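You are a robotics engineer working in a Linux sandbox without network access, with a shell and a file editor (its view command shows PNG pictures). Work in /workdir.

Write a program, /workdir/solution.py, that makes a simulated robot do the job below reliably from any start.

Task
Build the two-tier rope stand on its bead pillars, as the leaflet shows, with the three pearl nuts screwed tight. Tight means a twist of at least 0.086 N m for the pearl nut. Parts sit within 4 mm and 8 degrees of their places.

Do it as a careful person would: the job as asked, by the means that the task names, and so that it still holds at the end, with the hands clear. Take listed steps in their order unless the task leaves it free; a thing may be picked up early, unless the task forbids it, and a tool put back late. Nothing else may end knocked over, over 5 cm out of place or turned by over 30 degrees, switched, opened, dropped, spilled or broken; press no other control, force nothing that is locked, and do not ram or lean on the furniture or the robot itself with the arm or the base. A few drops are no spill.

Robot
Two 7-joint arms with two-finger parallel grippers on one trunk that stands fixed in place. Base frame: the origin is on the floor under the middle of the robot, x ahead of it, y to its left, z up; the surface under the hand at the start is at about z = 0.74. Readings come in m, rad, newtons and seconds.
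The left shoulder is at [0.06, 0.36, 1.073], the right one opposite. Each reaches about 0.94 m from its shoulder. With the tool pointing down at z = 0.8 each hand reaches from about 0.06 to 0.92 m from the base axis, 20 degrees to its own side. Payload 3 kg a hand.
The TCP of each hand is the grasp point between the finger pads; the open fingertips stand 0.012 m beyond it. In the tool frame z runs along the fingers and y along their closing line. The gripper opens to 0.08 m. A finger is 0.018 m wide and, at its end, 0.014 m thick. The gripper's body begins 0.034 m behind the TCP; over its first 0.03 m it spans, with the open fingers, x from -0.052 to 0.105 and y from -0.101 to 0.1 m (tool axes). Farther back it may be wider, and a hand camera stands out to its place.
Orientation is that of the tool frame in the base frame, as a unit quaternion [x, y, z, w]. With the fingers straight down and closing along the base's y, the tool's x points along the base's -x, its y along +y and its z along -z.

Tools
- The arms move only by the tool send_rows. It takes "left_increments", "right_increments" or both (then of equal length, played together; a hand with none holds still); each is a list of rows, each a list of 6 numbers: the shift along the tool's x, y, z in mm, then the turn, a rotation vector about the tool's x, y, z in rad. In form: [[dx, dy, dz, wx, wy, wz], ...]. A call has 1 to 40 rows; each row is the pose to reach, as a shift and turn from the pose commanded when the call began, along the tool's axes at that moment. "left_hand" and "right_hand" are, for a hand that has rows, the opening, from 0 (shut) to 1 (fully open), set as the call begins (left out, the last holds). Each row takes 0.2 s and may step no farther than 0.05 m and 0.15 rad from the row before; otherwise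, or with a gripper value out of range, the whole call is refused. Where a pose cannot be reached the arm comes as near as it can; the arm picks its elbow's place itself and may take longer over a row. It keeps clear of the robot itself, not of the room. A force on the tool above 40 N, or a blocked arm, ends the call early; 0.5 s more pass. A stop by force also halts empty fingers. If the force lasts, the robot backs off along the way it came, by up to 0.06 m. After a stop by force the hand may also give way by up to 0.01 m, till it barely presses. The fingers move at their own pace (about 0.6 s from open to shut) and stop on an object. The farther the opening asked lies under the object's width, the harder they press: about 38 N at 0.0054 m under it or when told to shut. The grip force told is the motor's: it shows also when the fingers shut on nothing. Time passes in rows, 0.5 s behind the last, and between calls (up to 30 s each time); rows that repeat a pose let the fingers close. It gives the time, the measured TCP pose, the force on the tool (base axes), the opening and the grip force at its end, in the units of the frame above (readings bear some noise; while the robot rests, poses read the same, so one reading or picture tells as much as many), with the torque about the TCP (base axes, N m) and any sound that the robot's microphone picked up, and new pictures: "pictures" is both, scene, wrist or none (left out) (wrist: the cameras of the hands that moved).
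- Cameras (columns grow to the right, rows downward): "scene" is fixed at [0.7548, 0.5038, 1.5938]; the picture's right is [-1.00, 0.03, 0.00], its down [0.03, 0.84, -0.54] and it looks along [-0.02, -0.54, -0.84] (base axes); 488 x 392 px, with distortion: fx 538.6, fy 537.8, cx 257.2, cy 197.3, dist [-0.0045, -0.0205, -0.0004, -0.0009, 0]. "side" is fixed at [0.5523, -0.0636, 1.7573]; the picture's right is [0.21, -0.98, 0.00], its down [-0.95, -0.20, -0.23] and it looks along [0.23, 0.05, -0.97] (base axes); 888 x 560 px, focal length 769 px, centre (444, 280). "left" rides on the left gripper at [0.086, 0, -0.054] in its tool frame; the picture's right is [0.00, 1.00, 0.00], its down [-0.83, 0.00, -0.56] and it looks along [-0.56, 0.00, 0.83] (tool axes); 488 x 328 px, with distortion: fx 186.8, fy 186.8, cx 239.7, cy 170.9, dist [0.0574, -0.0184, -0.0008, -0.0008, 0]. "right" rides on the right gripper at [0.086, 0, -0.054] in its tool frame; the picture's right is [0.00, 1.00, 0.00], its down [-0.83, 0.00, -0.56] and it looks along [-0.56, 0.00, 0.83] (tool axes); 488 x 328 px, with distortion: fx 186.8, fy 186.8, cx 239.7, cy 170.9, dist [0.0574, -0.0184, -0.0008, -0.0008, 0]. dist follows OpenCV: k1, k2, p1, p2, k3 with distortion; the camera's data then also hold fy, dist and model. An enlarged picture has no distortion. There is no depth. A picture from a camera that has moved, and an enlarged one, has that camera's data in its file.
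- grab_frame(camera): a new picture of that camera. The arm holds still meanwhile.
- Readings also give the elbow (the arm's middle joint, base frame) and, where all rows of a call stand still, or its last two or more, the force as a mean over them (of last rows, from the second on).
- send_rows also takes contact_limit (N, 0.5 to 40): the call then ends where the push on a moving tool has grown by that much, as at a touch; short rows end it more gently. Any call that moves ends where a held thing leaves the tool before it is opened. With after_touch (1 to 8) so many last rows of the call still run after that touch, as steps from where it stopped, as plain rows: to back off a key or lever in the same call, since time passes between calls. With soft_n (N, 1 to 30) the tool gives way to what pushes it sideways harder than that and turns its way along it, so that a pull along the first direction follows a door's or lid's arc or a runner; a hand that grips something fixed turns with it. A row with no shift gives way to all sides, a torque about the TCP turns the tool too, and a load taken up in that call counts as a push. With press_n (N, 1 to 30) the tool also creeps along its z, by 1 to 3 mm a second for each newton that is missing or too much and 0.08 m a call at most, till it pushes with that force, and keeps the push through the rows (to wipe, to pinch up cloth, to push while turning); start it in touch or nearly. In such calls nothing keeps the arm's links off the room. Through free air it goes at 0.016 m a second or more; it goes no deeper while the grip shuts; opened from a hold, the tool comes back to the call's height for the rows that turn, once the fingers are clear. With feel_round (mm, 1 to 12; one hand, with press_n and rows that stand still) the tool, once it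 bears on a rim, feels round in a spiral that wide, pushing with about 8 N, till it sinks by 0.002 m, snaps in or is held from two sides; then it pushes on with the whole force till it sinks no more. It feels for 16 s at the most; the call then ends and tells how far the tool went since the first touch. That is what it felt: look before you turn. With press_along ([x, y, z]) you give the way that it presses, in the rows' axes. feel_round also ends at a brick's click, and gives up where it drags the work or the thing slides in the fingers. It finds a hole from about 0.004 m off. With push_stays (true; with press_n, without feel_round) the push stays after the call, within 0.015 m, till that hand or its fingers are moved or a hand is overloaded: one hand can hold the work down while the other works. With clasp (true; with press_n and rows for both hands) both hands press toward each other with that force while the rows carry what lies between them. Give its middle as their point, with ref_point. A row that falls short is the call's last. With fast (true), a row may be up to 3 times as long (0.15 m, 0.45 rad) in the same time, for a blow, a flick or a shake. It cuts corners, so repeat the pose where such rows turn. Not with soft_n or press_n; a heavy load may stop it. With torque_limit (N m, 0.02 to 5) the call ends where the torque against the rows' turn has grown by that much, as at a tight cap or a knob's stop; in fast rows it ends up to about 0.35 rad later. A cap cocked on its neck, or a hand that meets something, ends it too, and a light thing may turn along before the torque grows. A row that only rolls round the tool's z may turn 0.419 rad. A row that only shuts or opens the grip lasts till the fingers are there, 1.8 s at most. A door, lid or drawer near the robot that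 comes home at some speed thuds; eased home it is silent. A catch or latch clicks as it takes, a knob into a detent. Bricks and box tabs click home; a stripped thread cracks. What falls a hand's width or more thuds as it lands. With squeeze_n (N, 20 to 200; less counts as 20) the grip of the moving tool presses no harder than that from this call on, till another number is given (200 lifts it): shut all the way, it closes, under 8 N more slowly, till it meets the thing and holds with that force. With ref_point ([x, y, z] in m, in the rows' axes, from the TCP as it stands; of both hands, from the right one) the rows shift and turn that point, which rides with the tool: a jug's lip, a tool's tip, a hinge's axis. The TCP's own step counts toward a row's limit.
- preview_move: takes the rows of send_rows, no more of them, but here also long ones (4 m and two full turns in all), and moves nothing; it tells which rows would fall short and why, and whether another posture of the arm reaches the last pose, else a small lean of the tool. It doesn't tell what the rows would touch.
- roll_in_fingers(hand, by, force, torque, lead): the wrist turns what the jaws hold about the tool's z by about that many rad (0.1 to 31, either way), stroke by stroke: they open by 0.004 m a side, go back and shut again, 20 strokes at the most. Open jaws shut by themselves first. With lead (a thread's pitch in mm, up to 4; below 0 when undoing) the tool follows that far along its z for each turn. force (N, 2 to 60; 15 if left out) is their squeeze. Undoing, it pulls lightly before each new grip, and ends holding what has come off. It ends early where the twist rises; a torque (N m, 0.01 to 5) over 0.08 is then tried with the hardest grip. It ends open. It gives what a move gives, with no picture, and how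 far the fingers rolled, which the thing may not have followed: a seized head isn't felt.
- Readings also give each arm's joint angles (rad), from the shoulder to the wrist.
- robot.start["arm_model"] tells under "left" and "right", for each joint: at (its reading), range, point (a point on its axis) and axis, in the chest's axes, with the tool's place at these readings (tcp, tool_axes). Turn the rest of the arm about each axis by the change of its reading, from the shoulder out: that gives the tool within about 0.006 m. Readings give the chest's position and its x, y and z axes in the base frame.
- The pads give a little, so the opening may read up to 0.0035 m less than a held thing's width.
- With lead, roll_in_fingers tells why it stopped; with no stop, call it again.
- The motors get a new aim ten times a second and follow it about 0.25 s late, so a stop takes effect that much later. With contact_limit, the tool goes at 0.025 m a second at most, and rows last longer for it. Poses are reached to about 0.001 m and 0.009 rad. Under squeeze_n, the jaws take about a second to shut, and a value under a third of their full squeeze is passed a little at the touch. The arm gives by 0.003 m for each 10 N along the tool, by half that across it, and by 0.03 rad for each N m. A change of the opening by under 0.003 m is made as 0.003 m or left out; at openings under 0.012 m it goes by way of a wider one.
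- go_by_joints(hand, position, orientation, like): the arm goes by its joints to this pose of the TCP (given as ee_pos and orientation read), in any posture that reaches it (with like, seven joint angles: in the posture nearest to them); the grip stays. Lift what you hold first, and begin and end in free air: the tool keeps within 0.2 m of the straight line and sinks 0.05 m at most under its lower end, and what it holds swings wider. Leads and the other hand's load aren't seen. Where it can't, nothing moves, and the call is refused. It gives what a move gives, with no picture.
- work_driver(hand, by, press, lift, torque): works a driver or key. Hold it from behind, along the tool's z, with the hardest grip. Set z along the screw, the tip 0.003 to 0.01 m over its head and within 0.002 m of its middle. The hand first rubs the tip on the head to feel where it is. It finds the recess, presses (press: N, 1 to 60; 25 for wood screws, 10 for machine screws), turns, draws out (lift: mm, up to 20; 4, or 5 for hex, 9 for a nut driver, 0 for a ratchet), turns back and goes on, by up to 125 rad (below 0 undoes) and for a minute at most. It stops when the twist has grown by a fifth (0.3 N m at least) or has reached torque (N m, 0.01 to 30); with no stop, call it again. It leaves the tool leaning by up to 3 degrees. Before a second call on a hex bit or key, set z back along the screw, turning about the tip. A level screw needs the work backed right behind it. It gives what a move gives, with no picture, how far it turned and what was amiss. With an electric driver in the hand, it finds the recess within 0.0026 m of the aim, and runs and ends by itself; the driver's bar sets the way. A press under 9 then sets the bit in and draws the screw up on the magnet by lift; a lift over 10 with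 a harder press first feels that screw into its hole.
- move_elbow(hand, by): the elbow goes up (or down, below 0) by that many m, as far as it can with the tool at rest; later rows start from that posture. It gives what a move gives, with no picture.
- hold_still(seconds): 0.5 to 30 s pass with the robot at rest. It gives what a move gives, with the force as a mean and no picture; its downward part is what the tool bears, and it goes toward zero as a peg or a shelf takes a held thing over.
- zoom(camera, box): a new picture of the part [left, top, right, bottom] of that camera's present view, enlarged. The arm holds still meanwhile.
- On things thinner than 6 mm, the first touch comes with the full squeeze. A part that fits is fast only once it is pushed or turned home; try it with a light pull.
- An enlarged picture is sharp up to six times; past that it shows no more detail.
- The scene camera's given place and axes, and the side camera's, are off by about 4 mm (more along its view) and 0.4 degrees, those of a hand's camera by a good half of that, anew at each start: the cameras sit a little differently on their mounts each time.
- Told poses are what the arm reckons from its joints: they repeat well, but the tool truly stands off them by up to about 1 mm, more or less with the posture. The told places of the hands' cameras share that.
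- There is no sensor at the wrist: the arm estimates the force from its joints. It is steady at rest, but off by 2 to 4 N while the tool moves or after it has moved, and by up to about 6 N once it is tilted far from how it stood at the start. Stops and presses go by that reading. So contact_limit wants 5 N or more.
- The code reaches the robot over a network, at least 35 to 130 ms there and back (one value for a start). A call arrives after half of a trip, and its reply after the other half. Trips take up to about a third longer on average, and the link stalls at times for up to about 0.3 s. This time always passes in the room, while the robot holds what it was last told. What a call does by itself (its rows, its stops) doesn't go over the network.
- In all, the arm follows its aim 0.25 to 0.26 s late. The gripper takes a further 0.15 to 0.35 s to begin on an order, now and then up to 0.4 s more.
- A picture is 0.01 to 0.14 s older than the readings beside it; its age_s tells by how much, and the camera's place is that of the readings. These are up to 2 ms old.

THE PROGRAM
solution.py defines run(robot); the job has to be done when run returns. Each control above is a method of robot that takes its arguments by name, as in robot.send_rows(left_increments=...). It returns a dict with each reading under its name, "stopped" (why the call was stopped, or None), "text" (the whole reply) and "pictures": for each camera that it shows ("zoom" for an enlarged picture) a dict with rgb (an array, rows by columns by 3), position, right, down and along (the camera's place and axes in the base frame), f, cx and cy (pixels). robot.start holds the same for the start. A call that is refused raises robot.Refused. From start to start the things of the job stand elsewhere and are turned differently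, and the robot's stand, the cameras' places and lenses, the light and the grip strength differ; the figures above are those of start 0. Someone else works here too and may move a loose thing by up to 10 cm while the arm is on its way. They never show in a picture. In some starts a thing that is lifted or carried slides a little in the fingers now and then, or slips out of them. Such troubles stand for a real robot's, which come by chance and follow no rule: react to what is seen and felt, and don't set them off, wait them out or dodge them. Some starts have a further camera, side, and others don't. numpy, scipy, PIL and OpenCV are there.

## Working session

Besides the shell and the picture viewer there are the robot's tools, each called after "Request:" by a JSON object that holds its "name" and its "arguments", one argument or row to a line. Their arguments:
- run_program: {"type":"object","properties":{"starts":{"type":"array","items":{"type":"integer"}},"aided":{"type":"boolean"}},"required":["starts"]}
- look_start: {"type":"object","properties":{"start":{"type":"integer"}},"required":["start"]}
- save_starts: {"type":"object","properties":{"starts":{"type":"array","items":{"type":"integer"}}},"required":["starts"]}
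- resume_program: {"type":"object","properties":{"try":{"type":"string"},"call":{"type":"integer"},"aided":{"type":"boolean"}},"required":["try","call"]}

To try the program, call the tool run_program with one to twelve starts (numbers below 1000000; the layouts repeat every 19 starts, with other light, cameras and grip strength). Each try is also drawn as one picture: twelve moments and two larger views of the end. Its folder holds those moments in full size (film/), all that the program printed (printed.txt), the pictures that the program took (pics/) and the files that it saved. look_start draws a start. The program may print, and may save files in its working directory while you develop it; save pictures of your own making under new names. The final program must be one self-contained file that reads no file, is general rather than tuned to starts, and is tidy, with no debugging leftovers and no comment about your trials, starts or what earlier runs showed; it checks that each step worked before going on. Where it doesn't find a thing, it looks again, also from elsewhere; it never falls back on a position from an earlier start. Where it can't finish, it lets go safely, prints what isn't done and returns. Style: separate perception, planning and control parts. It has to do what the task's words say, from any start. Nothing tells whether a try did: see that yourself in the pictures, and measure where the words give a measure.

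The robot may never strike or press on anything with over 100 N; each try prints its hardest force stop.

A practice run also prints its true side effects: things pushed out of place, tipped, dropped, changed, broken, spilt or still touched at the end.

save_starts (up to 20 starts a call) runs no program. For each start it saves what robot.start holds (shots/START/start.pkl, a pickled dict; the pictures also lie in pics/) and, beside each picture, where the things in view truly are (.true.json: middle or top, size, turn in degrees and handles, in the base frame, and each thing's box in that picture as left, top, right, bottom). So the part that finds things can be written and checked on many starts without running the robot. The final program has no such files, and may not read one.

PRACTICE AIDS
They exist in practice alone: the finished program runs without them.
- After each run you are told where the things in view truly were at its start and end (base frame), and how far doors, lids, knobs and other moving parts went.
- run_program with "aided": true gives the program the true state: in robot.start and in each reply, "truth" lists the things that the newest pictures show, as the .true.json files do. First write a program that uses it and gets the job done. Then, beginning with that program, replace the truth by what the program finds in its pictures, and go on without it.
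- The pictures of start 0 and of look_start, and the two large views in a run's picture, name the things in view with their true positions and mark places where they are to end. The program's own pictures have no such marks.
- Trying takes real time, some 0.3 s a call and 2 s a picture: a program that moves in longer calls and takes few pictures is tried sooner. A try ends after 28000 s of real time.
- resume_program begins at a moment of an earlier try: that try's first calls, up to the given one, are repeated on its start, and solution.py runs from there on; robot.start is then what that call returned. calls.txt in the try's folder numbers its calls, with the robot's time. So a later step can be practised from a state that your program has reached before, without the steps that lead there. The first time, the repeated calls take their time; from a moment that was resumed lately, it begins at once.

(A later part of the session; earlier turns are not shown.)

View /workdir/view/a.png

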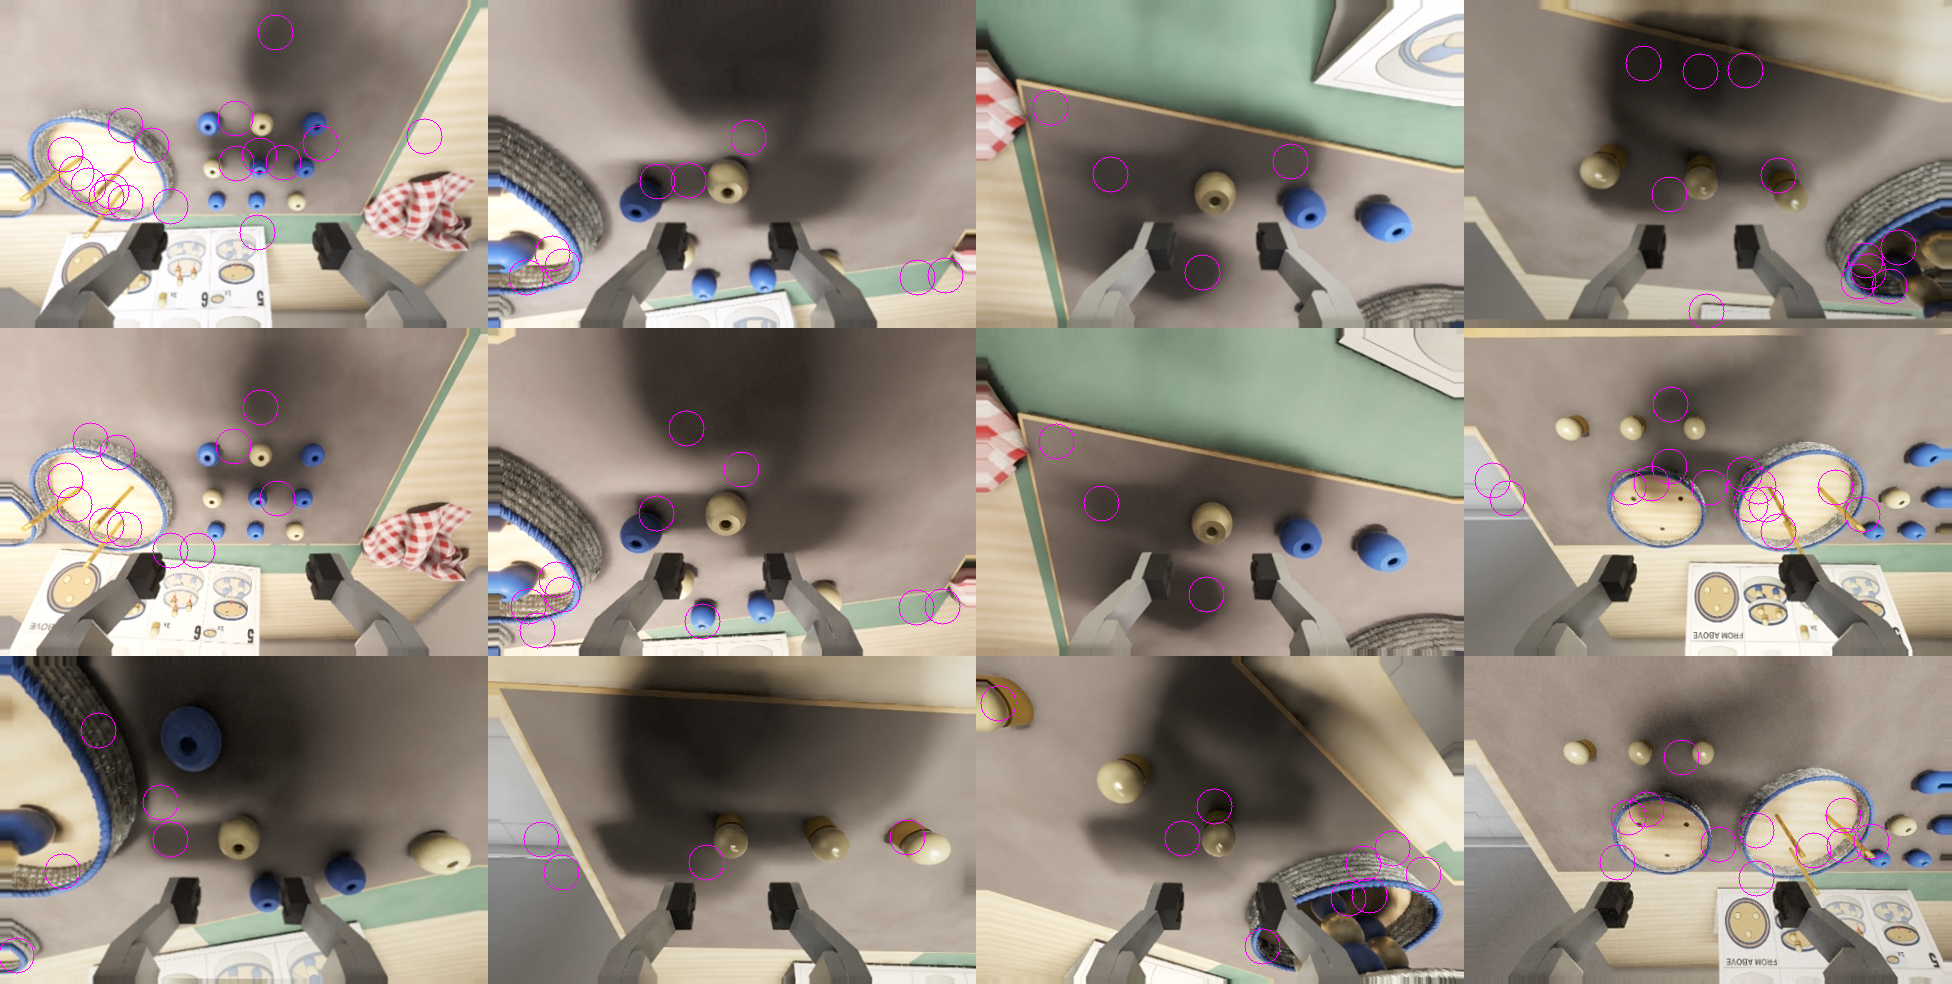

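```bash
cd /workdir; ls; ls src dev old; wc -l src/*.py old/*.py; cat src/a_head.py
```

```text
dev
old
pics
runs
shots
solution.py
src
start0
view
dev:
cal1.py
cal2.py
cal3.py
cal4.py
collect.py
data.py
e1.py
e10.py
e2.py
e3.py
e4.py
e5.py
e6.py
e7.py
e8.py
e9.py
lib0.py
m1.py
mont.py
pl.py
t1.py
t2.py
tile.py

old:
a_head.py
c_plan.py
d_hand.py

src:
a_head.py
b1_view.py
b2_shapes.py
b3_find.py
c_plan.py
d_hand.py
  156 src/a_head.py
  192 src/b1_view.py
  104 src/b2_shapes.py
  124 src/b3_find.py
  210 src/c_plan.py
  110 src/d_hand.py
  123 old/a_head.py
  210 old/c_plan.py
  110 old/d_hand.py
 1339 total
"""Builds the two-tier rope stand: three pillars of beads, the small tray, three pearl nuts.

The file has four parts: what is known of the parts and the hand, perception,
planning, and control (the hands, then the steps of the job).
Lengths are in metres, angles in radians, places in the base frame.
"""
from dataclasses import dataclass, field, replace
from functools import cached_property, reduce

import cv2
import numpy as np
from scipy.spatial.transform import Rotation

# ======================================================================================
# The parts and the hand
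# ======================================================================================

LAYERS = ("blue", "pearl", "blue")  # the leaflet's order of beads, from below

BEAD_RADIUS, BEAD_HEIGHT, BEAD_FACE = 0.0154, 0.026, 0.0096
BALL_RADIUS, BALL_HEIGHT, COLLAR_RADIUS, COLLAR_HEIGHT = 0.013, 0.023, 0.012, 0.015
ROD_RADIUS, ROD_TOP, ROD_CIRCLE, STUD_LENGTH = 0.00295, 0.1035, 0.044, 0.009
ROPE_RADIUS = 0.0028
THREAD_PITCH, THREAD_TRAVEL = 0.001, 0.006

# Of the trays: the blue rope's centre line, and the top of the floor.
RIM_RADIUS = {"large": 0.089, "small": 0.075}
RIM_HEIGHT = {"large": 0.0346, "small": 0.0198}
FLOOR = {"large": 0.010, "small": 0.006}
PILLAR_TOP = FLOOR["large"] + len(LAYERS) * BEAD_HEIGHT

# Of beads and nuts: the radius that the fingers grip, and the height of their middle when they stand.
GIRTH = {"blue": BEAD_RADIUS, "pearl": BEAD_RADIUS, "nut": BALL_RADIUS}
STANDING = {"blue": BEAD_HEIGHT / 2, "pearl": BEAD_HEIGHT / 2, "nut": BALL_HEIGHT}

TABLE_HEIGHT = 0.74
FULL_OPENING = 0.08
FINGERTIP = 0.012  # how far the fingers reach beyond the TCP
UP = np.array([0.0, 0.0, 1.0])
THIRD = 2 * np.pi / 3


def unit(v):
    return v / np.linalg.norm(v, axis=-1, keepdims=True)


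def heading(angle):
    """Level unit vectors at these angles."""
    angle = np.asarray(angle, float)
    return np.stack([np.cos(angle), np.sin(angle), np.zeros_like(angle)], -1)


def circle(count):
    return heading(np.linspace(0, 2 * np.pi, count, endpoint=False))


def wrap(angle, period=2 * np.pi):
    return (angle + period / 2) % period - period / 2


def rotation(vector):
    return Rotation.from_rotvec(vector).as_matrix()


def apart(a, b):
    """The level distance between places."""
    return np.linalg.norm(np.asarray(a)[..., :2] - np.asarray(b)[..., :2], axis=-1)


def balls(places, radius):
    """Rows of x, y, z, radius."""
    places = np.reshape(places, (-1, 3))
    return np.c_[places, np.full(len(places), radius)]


@dataclass(eq=False, frozen=True)
class Thing:
    """A rigid thing. The place is the middle of a bead or of a nut's pearl, or of a tray's underside."""
    kind: str
    place: np.ndarray
    turn: np.ndarray = field(default_factory=lambda: np.eye(3))

    @property
    def axis(self):
        return self.turn[:, 2]

    @property
    def tilt(self):
        return np.arccos(np.clip(self.axis[2], -1, 1))

    @property
    def yaw(self):
        return np.arctan2(self.turn[1, 0], self.turn[0, 0])

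    def at(self, local):
        return self.place + np.asarray(local) @ self.turn.T

    def sites(self, height):
        """A tray's three rods or holes, at this height over its underside."""
        return self.at(ROD_CIRCLE * circle(3) + height * UP)

    def moved(self, shift, spin=(0.0, 0.0, 0.0)):
        return Thing(self.kind, self.place + shift, rotation(spin) @ self.turn)

    def within(self, frame):
        """The same thing in the axes of another."""
        return Thing(self.kind, (self.place - frame.place) @ frame.turn, frame.turn.T @ self.turn)

    def on(self, frame):
        """Undoes `within`."""
        return Thing(self.kind, frame.at(self.place), frame.turn @ self.turn)


@dataclass
class World:
    """What is believed to be where."""
    board: float = TABLE_HEIGHT
    stand: Thing = None  # the large tray with its rods
    top: Thing = None  # the small tray
    loose: list = field(default_factory=list)
    beads_on: list = field(default_factory=lambda: [0, 0, 0])
    top_on: bool = False
    nuts_on: list = field(default_factory=lambda: [False, False, False])

    def bead_seat(self, rod, layer):
        return Thing(LAYERS[layer], self.stand.sites(FLOOR["large"] + (layer + 0.5) * BEAD_HEIGHT)[rod])

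    def nut_seat(self, rod):
        return Thing("nut", self.stand.sites(PILLAR_TOP + FLOOR["small"] + BALL_HEIGHT)[rod])

    def top_seat(self):
        return Thing("small", self.stand.at(PILLAR_TOP * UP), self.stand.turn)

    def fitted(self):
        """The beads and nuts that are on the rods."""
        beads = [self.bead_seat(rod, layer) for rod in range(3) for layer in range(self.beads_on[rod])]
        return beads + [self.nut_seat(rod) for rod in range(3) if self.nuts_on[rod]]


def finger_boxes(opening):
    """The fingers as boxes in the tool frame, each as its low and its high corner."""
    boxes = []
    for thick, z_low, z_high in ((0.0145, -0.006, FINGERTIP), (0.021, -0.018, -0.006), (0.027, -0.034, -0.018)):
        boxes.append([(-0.01, opening / 2, z_low), (0.01, opening / 2 + thick, z_high)])
        boxes.append([(-0.01, -opening / 2 - thick, z_low), (0.01, -opening / 2, z_high)])
    return np.array(boxes)


BODY_BOXES = np.array([
    [(-0.026, -0.104, -0.110), (0.026, 0.104, -0.034)],  # palm
    [(-0.053, -0.018, -0.100), (-0.026, 0.018, -0.048)],  # block on its back
    [(0.072, -0.015, -0.085), (0.110, 0.015, -0.046)],  # camera
    [(0.026, -0.007, -0.110), (0.072, 0.007, -0.065)],  # its stalk
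    [(-0.075, -0.090, -0.250), (0.075, 0.090, -0.110)],  # wrist
])
```

```bash
cd /workdir; cat src/b1_view.py src/b2_shapes.py src/b3_find.py
```

```text
# ======================================================================================
# Perception: pictures, and fitting outlines to their edges
# ======================================================================================

def sample(image, pixels):
    """The image between its pixels; `pixels` is rows x columns x 2."""
    return cv2.remap(image, pixels.astype(np.float32), None, cv2.INTER_LINEAR, borderMode=cv2.BORDER_REPLICATE)


def gradient(image):
    return (cv2.Sobel(image, -1, 1, 0) + 1j * cv2.Sobel(image, -1, 0, 1)) / 8


def crests(strength, angle):
    """Where an edge is stronger than to either side of it."""
    here = np.dstack(np.meshgrid(np.arange(strength.shape[1]), np.arange(strength.shape[0])))
    across = np.dstack([np.cos(angle), np.sin(angle)])
    return (strength >= sample(strength, here + across)) & (strength >= sample(strength, here - across))


class View:
    """One picture of a hand's camera, free of distortion, with the tool as it stood."""

    def __init__(self, picture, camera, tool, opening):
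        self.camera, self.tool, self.opening = camera, tool, opening
        self.focal = np.array([picture["f"], picture.get("fy", picture["f"])])
        self.centre = np.array([picture["cx"], picture["cy"]])
        self.rgb = np.asarray(picture["rgb"], np.float32)
        self.size = np.array(self.rgb.shape[1::-1])
        self.usable = np.ones(self.rgb.shape[:2], np.uint8)
        if picture.get("dist") is not None:
            matrix = np.r_[np.c_[np.diag(self.focal), self.centre], [UP]]
            source = cv2.initUndistortRectifyMap(
                matrix, np.asarray(picture["dist"], float), None, matrix, tuple(self.size.tolist()), cv2.CV_32FC2)[0]
            self.rgb = sample(self.rgb, source)
            self.usable &= ((source > 0) & (source < self.size - 1)).all(2)
        self.usable[:3] = self.usable[-3:] = self.usable[:, :3] = self.usable[:, -3:] = 0
        self.free = self.usable.copy()  # less the fingers
        for box in finger_boxes(opening):
            corners = self.project(tool.at(np.array(np.meshgrid(*box.T)).reshape(3, -1).T))
            cv2.fillConvexPoly(self.free, cv2.convexHull(corners.astype(np.int32)), 0)
        self._blurred = {}

    def project(self, points):
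        local = (points - self.camera.place) @ self.camera.turn
        return self.centre + self.focal * local[..., :2] / np.maximum(local[..., 2:], 0.005)

    def on_level(self, pixels, level):
        """Where the rays through these pixels meet a level; far off if they don't."""
        rays = np.c_[(pixels - self.centre) / self.focal, np.ones(len(pixels))] @ self.camera.turn.T
        return self.camera.place + rays * (level - self.camera.place[2]) / np.minimum(rays[:, 2:], -1e-3)

    def look_up(self, image, pixels):
        """The nearest pixels' values; the border stands for all beyond it."""
        index = np.clip(np.rint(pixels).astype(int), 0, self.size - 1)
        return image[index[..., 1], index[..., 0]]

    def sees(self, points, blockers=()):
        """Whether points are in the picture and behind neither the fingers nor these balls."""
        seen = self.look_up(self.free, self.project(points)) > 0
        for *middle, radius in blockers:
            sight, to_ball = points - self.camera.place, middle - self.camera.place
            nearest = np.clip(sight @ to_ball / (sight ** 2).sum(-1), 0, 1)
            seen &= np.linalg.norm(nearest[..., None] * sight - to_ball, axis=-1) > radius
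        return seen

    @cached_property
    def tone(self):
        """Logarithmic colour, in which a shadow changes neither contrast nor hue."""
        return np.log(cv2.GaussianBlur(self.rgb, (0, 0), 1.0) + 12)

    @cached_property
    def blueness(self):
        return self.tone[..., 2] - self.tone[..., 0]

    @cached_property
    def edges(self):
        """Thin edges as complex numbers up to 1: of any colour (angles doubled), and around blue."""
        doubled = (gradient(self.tone) ** 2).sum(2)
        strength = np.sqrt(np.abs(doubled)).astype(np.float32)
        faint = max(2.5 * np.percentile(strength, 30), 0.012)
        any_colour = crests(strength, np.angle(doubled) / 2) * doubled / (strength ** 2 + faint ** 2)
        outward = -gradient(cv2.GaussianBlur(self.blueness, (0, 0), 0.8))
        strength = np.abs(outward).astype(np.float32)
        around_blue = crests(strength, np.angle(outward)) * outward * strength / (strength ** 2 + 0.04 ** 2)
        return np.dstack([any_colour, around_blue]).astype(np.complex64)

    def soft_edges(self, blur):
        """The edges, widened to about so many pixels."""
        blur = 2 ** (np.round(2 * np.log2(np.clip(blur, 1, 16))) / 2)
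        if blur not in self._blurred:
            soft = cv2.GaussianBlur(self.edges.view(np.float32), (0, 0), blur) * np.float32(2.4 * blur)
            soft = soft.view(np.complex64)
            self._blurred[blur] = soft / np.maximum(np.abs(soft), 1) * self.usable[..., None]
        return self._blurred[blur]


@dataclass
class Outline:
    """Points of a thing where a view should show an edge, with the edge's outward direction there."""
    view: View
    points: np.ndarray
    normals: np.ndarray  # in the picture, as complex numbers
    blue: np.ndarray  # where the inside is known to be the bluer side

    def __add__(self, other):
        return Outline(self.view, np.r_[self.points, other.points], np.r_[self.normals, other.normals],
                       np.r_[self.blue, other.blue])

    def only(self, kept):
        return Outline(self.view, self.points[kept], self.normals[kept], self.blue[kept])

    def visible(self, blockers=()):
        return self.only(self.view.sees(self.points, blockers))

    @cached_property
    def pixels(self):
        return self.view.project(self.points)

    def motion(self, pivot, freedom):
        """How the pixels move with each of the freedoms, given as rows of a shift and a spin."""
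        moves = freedom[:, None, :3] + np.cross(freedom[:, None, 3:], self.points - pivot)
        return (self.view.project(self.points + 0.01 * moves) - self.pixels) / 0.01

    def match(self, pixels, blur):
        """How well each of these pixels lies on an edge of the right direction, up to 1."""
        found = self.view.look_up(self.view.soft_edges(blur), pixels)
        return np.where(self.blue, found[..., 1] / self.normals, found[..., 0] / self.normals ** 2).real

    def offsets(self, reach):
        """How far outside each point the clearest near edge lies, in pixels, and how clear it is."""
        steps = np.arange(-reach - 2, reach + 2.1, 0.5)
        spots = self.normals[:, None, None] * (steps + 1j * np.arange(-2, 3)[:, None])
        spots = self.pixels[:, None, None] + np.stack([spots.real, spots.imag], -1)
        profile = sample(self.view.rgb, spots.reshape(len(spots), -1, 2)).reshape(*spots.shape[:3], 3).mean(1)
        slope = (profile[:, 4:] - profile[:, :-4]) / (profile.mean(1, keepdims=True) + 12)
        strength = np.linalg.norm(slope, axis=2) * ~(self.blue[:, None] & (slope[..., 2] > slope[..., 0]))
        before, here, after = strength[:, :-2], strength[:, 1:-1], strength[:, 2:]
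        steps = steps[3:-3]
        merit = here * (here >= np.maximum(before, after)) * np.exp(-(steps / reach) ** 2)
        best = np.arange(len(merit)), merit.argmax(1)
        between = 0.25 * (after - before)[best] / np.maximum((2 * here - before - after)[best], 1e-6)
        return steps[best[1]] + np.clip(between, -0.25, 0.25), merit[best] ** 2 / (merit[best] ** 2 + 0.06 ** 2)


def freedoms(shift, spin=0.0, axes=np.eye(3)):
    """How far a thing may be off along and about these axes, as rows of a shift and a spin."""
    spread = np.r_[np.broadcast_to(shift, 3), np.broadcast_to(spin, 3)]
    return (spread[:, None] * np.kron(np.eye(2), axes.T))[spread > 0]


def fit(guess, freedom, outlines_of):
    """Moves a thing within its freedoms till its outlines lie on edges. Gives it and the share that do."""
    random = np.random.default_rng(0)
    count = len(freedom)

    def state(change):
        thing = guess.moved(*np.split(change @ freedom, 2))
        outlines = [outline for outline in outlines_of(thing) if len(outline.points) >= 6]
        return thing, outlines, [outline.motion(thing.place, freedom) for outline in outlines]

    # A shrinking random search finds the right edges among all others.
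    change, spread = np.zeros(count), np.eye(count)
    for _ in range(7):
        _, outlines, motions = state(change)
        if not outlines:
            return guess, 0.0
        trials = random.multivariate_normal(np.zeros(count), spread, 700)
        merit = -0.004 * ((change + trials) ** 2).sum(1)
        for outline, motion in zip(outlines, motions):
            moves = np.tensordot(trials, motion, 1)
            merit += outline.match(outline.pixels + moves, 0.3 * moves.std()).mean(1) / len(outlines)
        best = trials[np.argsort(merit)[-14:]]
        change = change + best.mean(0)
        spread = np.atleast_2d(np.cov(best.T)) + 0.04 * spread

    # Weighted least squares then settles it between the pixels.
    for reach in (4, 3, 2, 2):
        _, outlines, motions = state(change)
        stiffness, pull = np.eye(count), -change
        for outline, motion in zip(outlines, motions):
            offset, clear = outline.offsets(reach)
            across = motion[..., 0] * outline.normals.real + motion[..., 1] * outline.normals.imag
            weight = 40 / len(offset) * clear / (1 + (2.5 * offset / reach) ** 2)
            stiffness += across * weight @ across.T
            pull += across * weight @ offset
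        change = change + np.linalg.solve(stiffness, pull)
    thing, outlines, _ = state(change)
    shares = [outline.match(outline.pixels, 1.4).mean() for outline in outlines]
    return thing, np.mean(shares) if shares else 0.0


# ======================================================================================
# Perception: what the parts look like
# ======================================================================================

def lathe(profile):
    """Points on the round body with these (radius, height) rings."""
    return np.concatenate([radius * circle(72) + height * UP for radius, height in profile])


BEAD_SHAPE = lathe((np.sqrt(BEAD_RADIUS ** 2 * (1 - s ** 2) + BEAD_FACE ** 2 * s ** 2), s * BEAD_HEIGHT / 2)
                   for s in np.linspace(-1, 1, 15))
BALL_SHAPE = lathe((BALL_RADIUS * np.cos(a), BALL_RADIUS * np.sin(a)) for a in np.linspace(-1.5, 1.5, 25))
COLLAR_SHAPE = lathe([(COLLAR_RADIUS, -BALL_HEIGHT), (COLLAR_RADIUS, COLLAR_HEIGHT - BALL_HEIGHT)])
TIP_RINGS = [(0.002, 0.0), (ROD_RADIUS, -0.0016)]
BEAD_HOLE_RINGS = [(0.0049, BEAD_HEIGHT / 2), (0.0037, BEAD_HEIGHT / 2 - 0.0012)]
TRAY_HOLE_RINGS = [(0.00505, 0.0), (0.0041, -0.0011)]

# Edges of one fingertip in the tool frame, y counted from the pad.
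PAD_EDGES = 0.001 * np.array([
    [(8.46, 1.00, 9.52), (8.46, 13.00, 9.52)],
    [(8.46, 9.56, 7.42), (8.46, 9.58, -4.88)],
    [(8.46, 14.31, 7.42), (8.46, 14.42, -4.88)],
    [(7.46, 8.45, -5.73), (-8.54, 9.19, -5.03)],
    [(-9.54, 8.50, -5.45), (-9.54, 1.50, -5.35)],
])


def joined(outlines):
    return reduce(Outline.__add__, outlines)


def contour(view, cloud, count):
    """The outline of the convex body around these points."""
    pixels = view.project(cloud)
    loop = cv2.convexHull(pixels.astype(np.float32), returnPoints=False)[:, 0]
    loop = np.r_[loop, loop[0]]
    sides = np.diff(pixels[loop] @ [1, 1j])
    run = np.r_[0, np.cumsum(np.abs(sides))]
    marks = (np.arange(count) + 0.5) / count * run[-1]
    points = np.stack([np.interp(marks, run, cloud[loop, k]) for k in range(3)], 1)
    along = sides[np.searchsorted(run, marks) - 1]
    return Outline(view, points, -1j * along / np.abs(along), np.zeros(count, bool))


def line_edge(view, points, tangents, blue=False):
    along = (view.project(points + 1e-4 * tangents) - view.project(points)) @ [1, 1j] + 1e-12
    return Outline(view, points, -1j * along / np.abs(along), np.full(len(points), blue))


def outside(outline, cloud):
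    """The part of an outline that is not in front of or behind the convex body around these points."""
    hull = cv2.convexHull(outline.view.project(cloud).astype(np.float32))
    return outline.only([cv2.pointPolygonTest(hull, pixel, False) < 0 for pixel in outline.pixels.tolist()])


def bead_outline(view, bead):
    """The bead's contour and, if one is turned to the camera, a face with its hole."""
    outline = contour(view, bead.at(BEAD_SHAPE), 72)
    facing = unit(view.camera.place - bead.place) @ bead.axis
    if abs(facing) > 0.35:
        for ring in [(BEAD_FACE, BEAD_HEIGHT / 2)] + BEAD_HOLE_RINGS:
            outline += contour(view, bead.at(np.sign(facing) * lathe([ring])), 16)
    return outline


def nut_outline(view, nut):
    ball, collar = nut.at(BALL_SHAPE), nut.at(COLLAR_SHAPE)
    return outside(contour(view, ball, 72), collar) + outside(contour(view, collar, 72), ball)


def rim_outline(view, tray):
    """Both sides of the blue rope."""
    middle = tray.at(RIM_RADIUS[tray.kind] * circle(72) + RIM_HEIGHT[tray.kind] * UP)
    tangents = np.cross(tray.axis, unit(middle - middle.mean(0)))
    aside = ROPE_RADIUS * unit(np.cross(tangents, middle - view.camera.place))
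    return line_edge(view, middle + aside, tangents, True) + line_edge(view, middle - aside, -tangents, True)


def rod_outline(view, stand, rod, bare):
    """The top of a rod, over this length."""
    tip = stand.sites(ROD_TOP)[rod]
    stud = tip + lathe(TIP_RINGS + [(ROD_RADIUS, -STUD_LENGTH)])
    outline = contour(view, tip + lathe(TIP_RINGS[:1]), 10) + contour(view, stud, 24)
    if bare > STUD_LENGTH:
        shaft = tip + lathe([(ROD_RADIUS, -STUD_LENGTH), (ROD_RADIUS, -bare)])
        outline += outside(contour(view, shaft, 8 + int(bare / 0.002)), stud)
    return outline


def holes_outline(view, tray):
    return joined(contour(view, site + lathe([ring]) @ tray.turn.T, 16)
                  for site in tray.sites(FLOOR["small"]) for ring in TRAY_HOLE_RINGS)


def pads_outline(view, tool):
    outlines = []
    for side in (1, -1):
        for ends in PAD_EDGES:
            ends = tool.at((ends + [0, view.opening / 2, 0]) * [1, side, 1])
            outlines.append(line_edge(view, np.linspace(*ends, 12), unit(ends[1] - ends[0])))
    outline = joined(outlines)
    return outline.only(view.look_up(view.usable, outline.pixels) > 0)


# ======================================================================================
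# Perception: finding and measuring the parts
# ======================================================================================

BLUE = 0.25  # log(blue / red) above which a colour counts as blue
SIGHT = 0.42  # beyond this distance a hand's camera shows too little of a bead


def locate_camera(views):
    """The camera's true place in the tool frame, from close views of both fingertips, and the fit's share."""
    tool = views[0].tool
    tool, share = fit(tool, freedoms(0.003, 0.004), lambda t: [pads_outline(view, t) for view in views])
    return views[0].camera.within(tool), share


def is_blue(view, place):
    inside = place + 0.008 * circle(12) @ view.camera.turn.T
    return np.median(view.look_up(view.blueness, view.project(inside))) > BLUE


def round_spots(view, level, blockers=()):
    """Places over this level where something of a bead's size and roundness shows, the clearest first."""
    pixels = np.mgrid[4:view.size[0] - 4:1.5, 4:view.size[1] - 4:1.5].reshape(2, -1).T
    places = view.on_level(pixels, level + BEAD_RADIUS)
    places = places[np.linalg.norm(places - view.camera.place, axis=1) < SIGHT]
    places = places[view.sees(places, blockers)]
    sight = unit(places - view.camera.place)
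    aside = unit(np.cross(sight, view.camera.turn[:, 1]))
    around = circle(20)[:, :2] @ np.stack([aside, np.cross(sight, aside)], 1)
    merit = np.zeros(len(places))
    for radius in (BEAD_RADIUS, BALL_RADIUS + 0.0005):
        ring = view.project(places[:, None] + radius * around)
        along = (np.roll(ring, 1, 1) - np.roll(ring, -1, 1)) @ [1, 1j]
        found = view.look_up(view.soft_edges(1.4)[..., 0] * view.free, ring)
        merit = np.maximum(merit, -(found * np.abs(along) ** 2 / along ** 2).real.mean(1))
    spots = []
    while merit.max(initial=0) > 0.3:
        spots.append(places[merit.argmax()])
        merit[apart(places, spots[-1]) < 0.02] = 0
    return spots


def part_outline(view, part):
    return nut_outline(view, part) if part.kind == "nut" else bead_outline(view, part)


def fit_part(view, guess, freedom, blockers=()):
    return fit(guess, freedom, lambda part: [part_outline(view, part).visible(blockers)])


def recognise(view, spot, blockers=()):
    """The bead or nut, standing or lying, that a close view shows near this spot, or None."""
    sight = unit(spot - view.camera.place)
    slide = np.r_[sight, 0, 0, 0] * 0.008
    kinds = ["blue"] if is_blue(view, spot) else ["pearl", "nut"]

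    def best_of(guesses, spin):
        fits = [fit_part(view, guess, np.r_[freedoms(0.0025, spin, guess.turn), [slide]], blockers)
                for guess in guesses]
        return max(fits, key=lambda found: found[1])

    standing = [Thing(kind, spot + sight / sight[2] * (STANDING[kind] - BEAD_RADIUS)) for kind in kinds]
    part, share = best_of(standing, 0.0)
    if share < 0.7:
        lying = [Thing(kind, spot, rotation(np.pi / 2 * way)) for kind in kinds
                 for way in circle(12)[:12 if kind == "nut" else 6]]
        other, other_share = best_of(lying, (0.25, 0.25, 0.0))
        if other_share > share + 0.05:
            part, share = other, other_share
    if part.kind != "nut" and part.axis[2] < 0:
        part = part.moved(0.0, np.pi * part.turn[:, 0])
    return part if share > 0.45 else None


def rim_spot(view, kind, level, blockers=()):
    """The likeliest place for a level tray with its underside on this level."""
    step, cells = 0.002, np.arange(-200, 201)
    grid = np.dstack(np.meshgrid(cells, cells, [0.0], indexing="ij")) * step
    grid += np.r_[view.camera.place[:2], level + RIM_HEIGHT[kind]]
    blue = (view.look_up(view.blueness, view.project(grid)) > BLUE) & view.sees(grid, blockers)
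    off = np.abs(np.hypot(*np.mgrid[-55:56, -55:56]) * step - RIM_RADIUS[kind])
    on, beside = off < 0.004, (off > 0.008) & (off < 0.014)
    votes = cv2.filter2D(blue.astype(np.float32), -1, on / on.sum() - beside / beside.sum())
    return grid.reshape(-1, 3)[votes.argmax()] - RIM_HEIGHT[kind] * UP


def fit_rim(views, guess, freedom, blockers=()):
    """Like `fit`, but the share is 0 unless a good part of the rim is in view."""
    tray, share = fit(guess, freedom, lambda t: [rim_outline(view, t).visible(blockers) for view in views])
    shown = max(len(rim_outline(view, tray).visible(blockers).points) for view in views)
    return tray, share * (shown >= 50)


def best_yaw(view, tray, outline_of):
    """The tray, turned about its axis to where its rods or holes fit best."""
    def merit(turned):
        outline = outline_of(turned)
        return outline.match(outline.pixels, 1.4).sum()
    return max((tray.moved(0.0, angle * tray.axis) for angle in np.arange(-THIRD / 2, THIRD / 2, 0.025)), key=merit)


def rods_outline(view, stand, world, blockers=()):
    """What shows of the rods, given what is on them."""
    hidden = np.r_[balls([part.within(world.stand).on(stand).place for part in world.fitted()], BEAD_RADIUS),
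                   np.reshape(blockers, (-1, 4))]
    bare = [STUD_LENGTH if world.top_on else ROD_TOP - FLOOR["large"] - n * BEAD_HEIGHT for n in world.beads_on]
    return joined(rod_outline(view, stand, rod, bare[rod]) for rod in range(3)).visible(hidden)


def fit_stand(views, guess, freedom, world, blockers=()):
    """The stand from its rods and from the uppermost rim, which only the first view is to show."""
    def outlines_of(stand):
        upper = world.top_seat().within(world.stand).on(stand) if world.top_on else stand
        rim = rim_outline(views[0], upper).visible(blockers)
        return [rim] + [rods_outline(view, stand, world, blockers) for view in views]
    return fit(guess, freedom, outlines_of)


def fit_top(views, guess, freedom, blockers=()):
    """The small tray from its holes and its rim, which only the first view is to show."""
    return fit(guess, freedom, lambda tray: [rim_outline(views[0], tray).visible(blockers)] + [
        holes_outline(view, tray).visible(blockers) for view in views[1:] or views])
```

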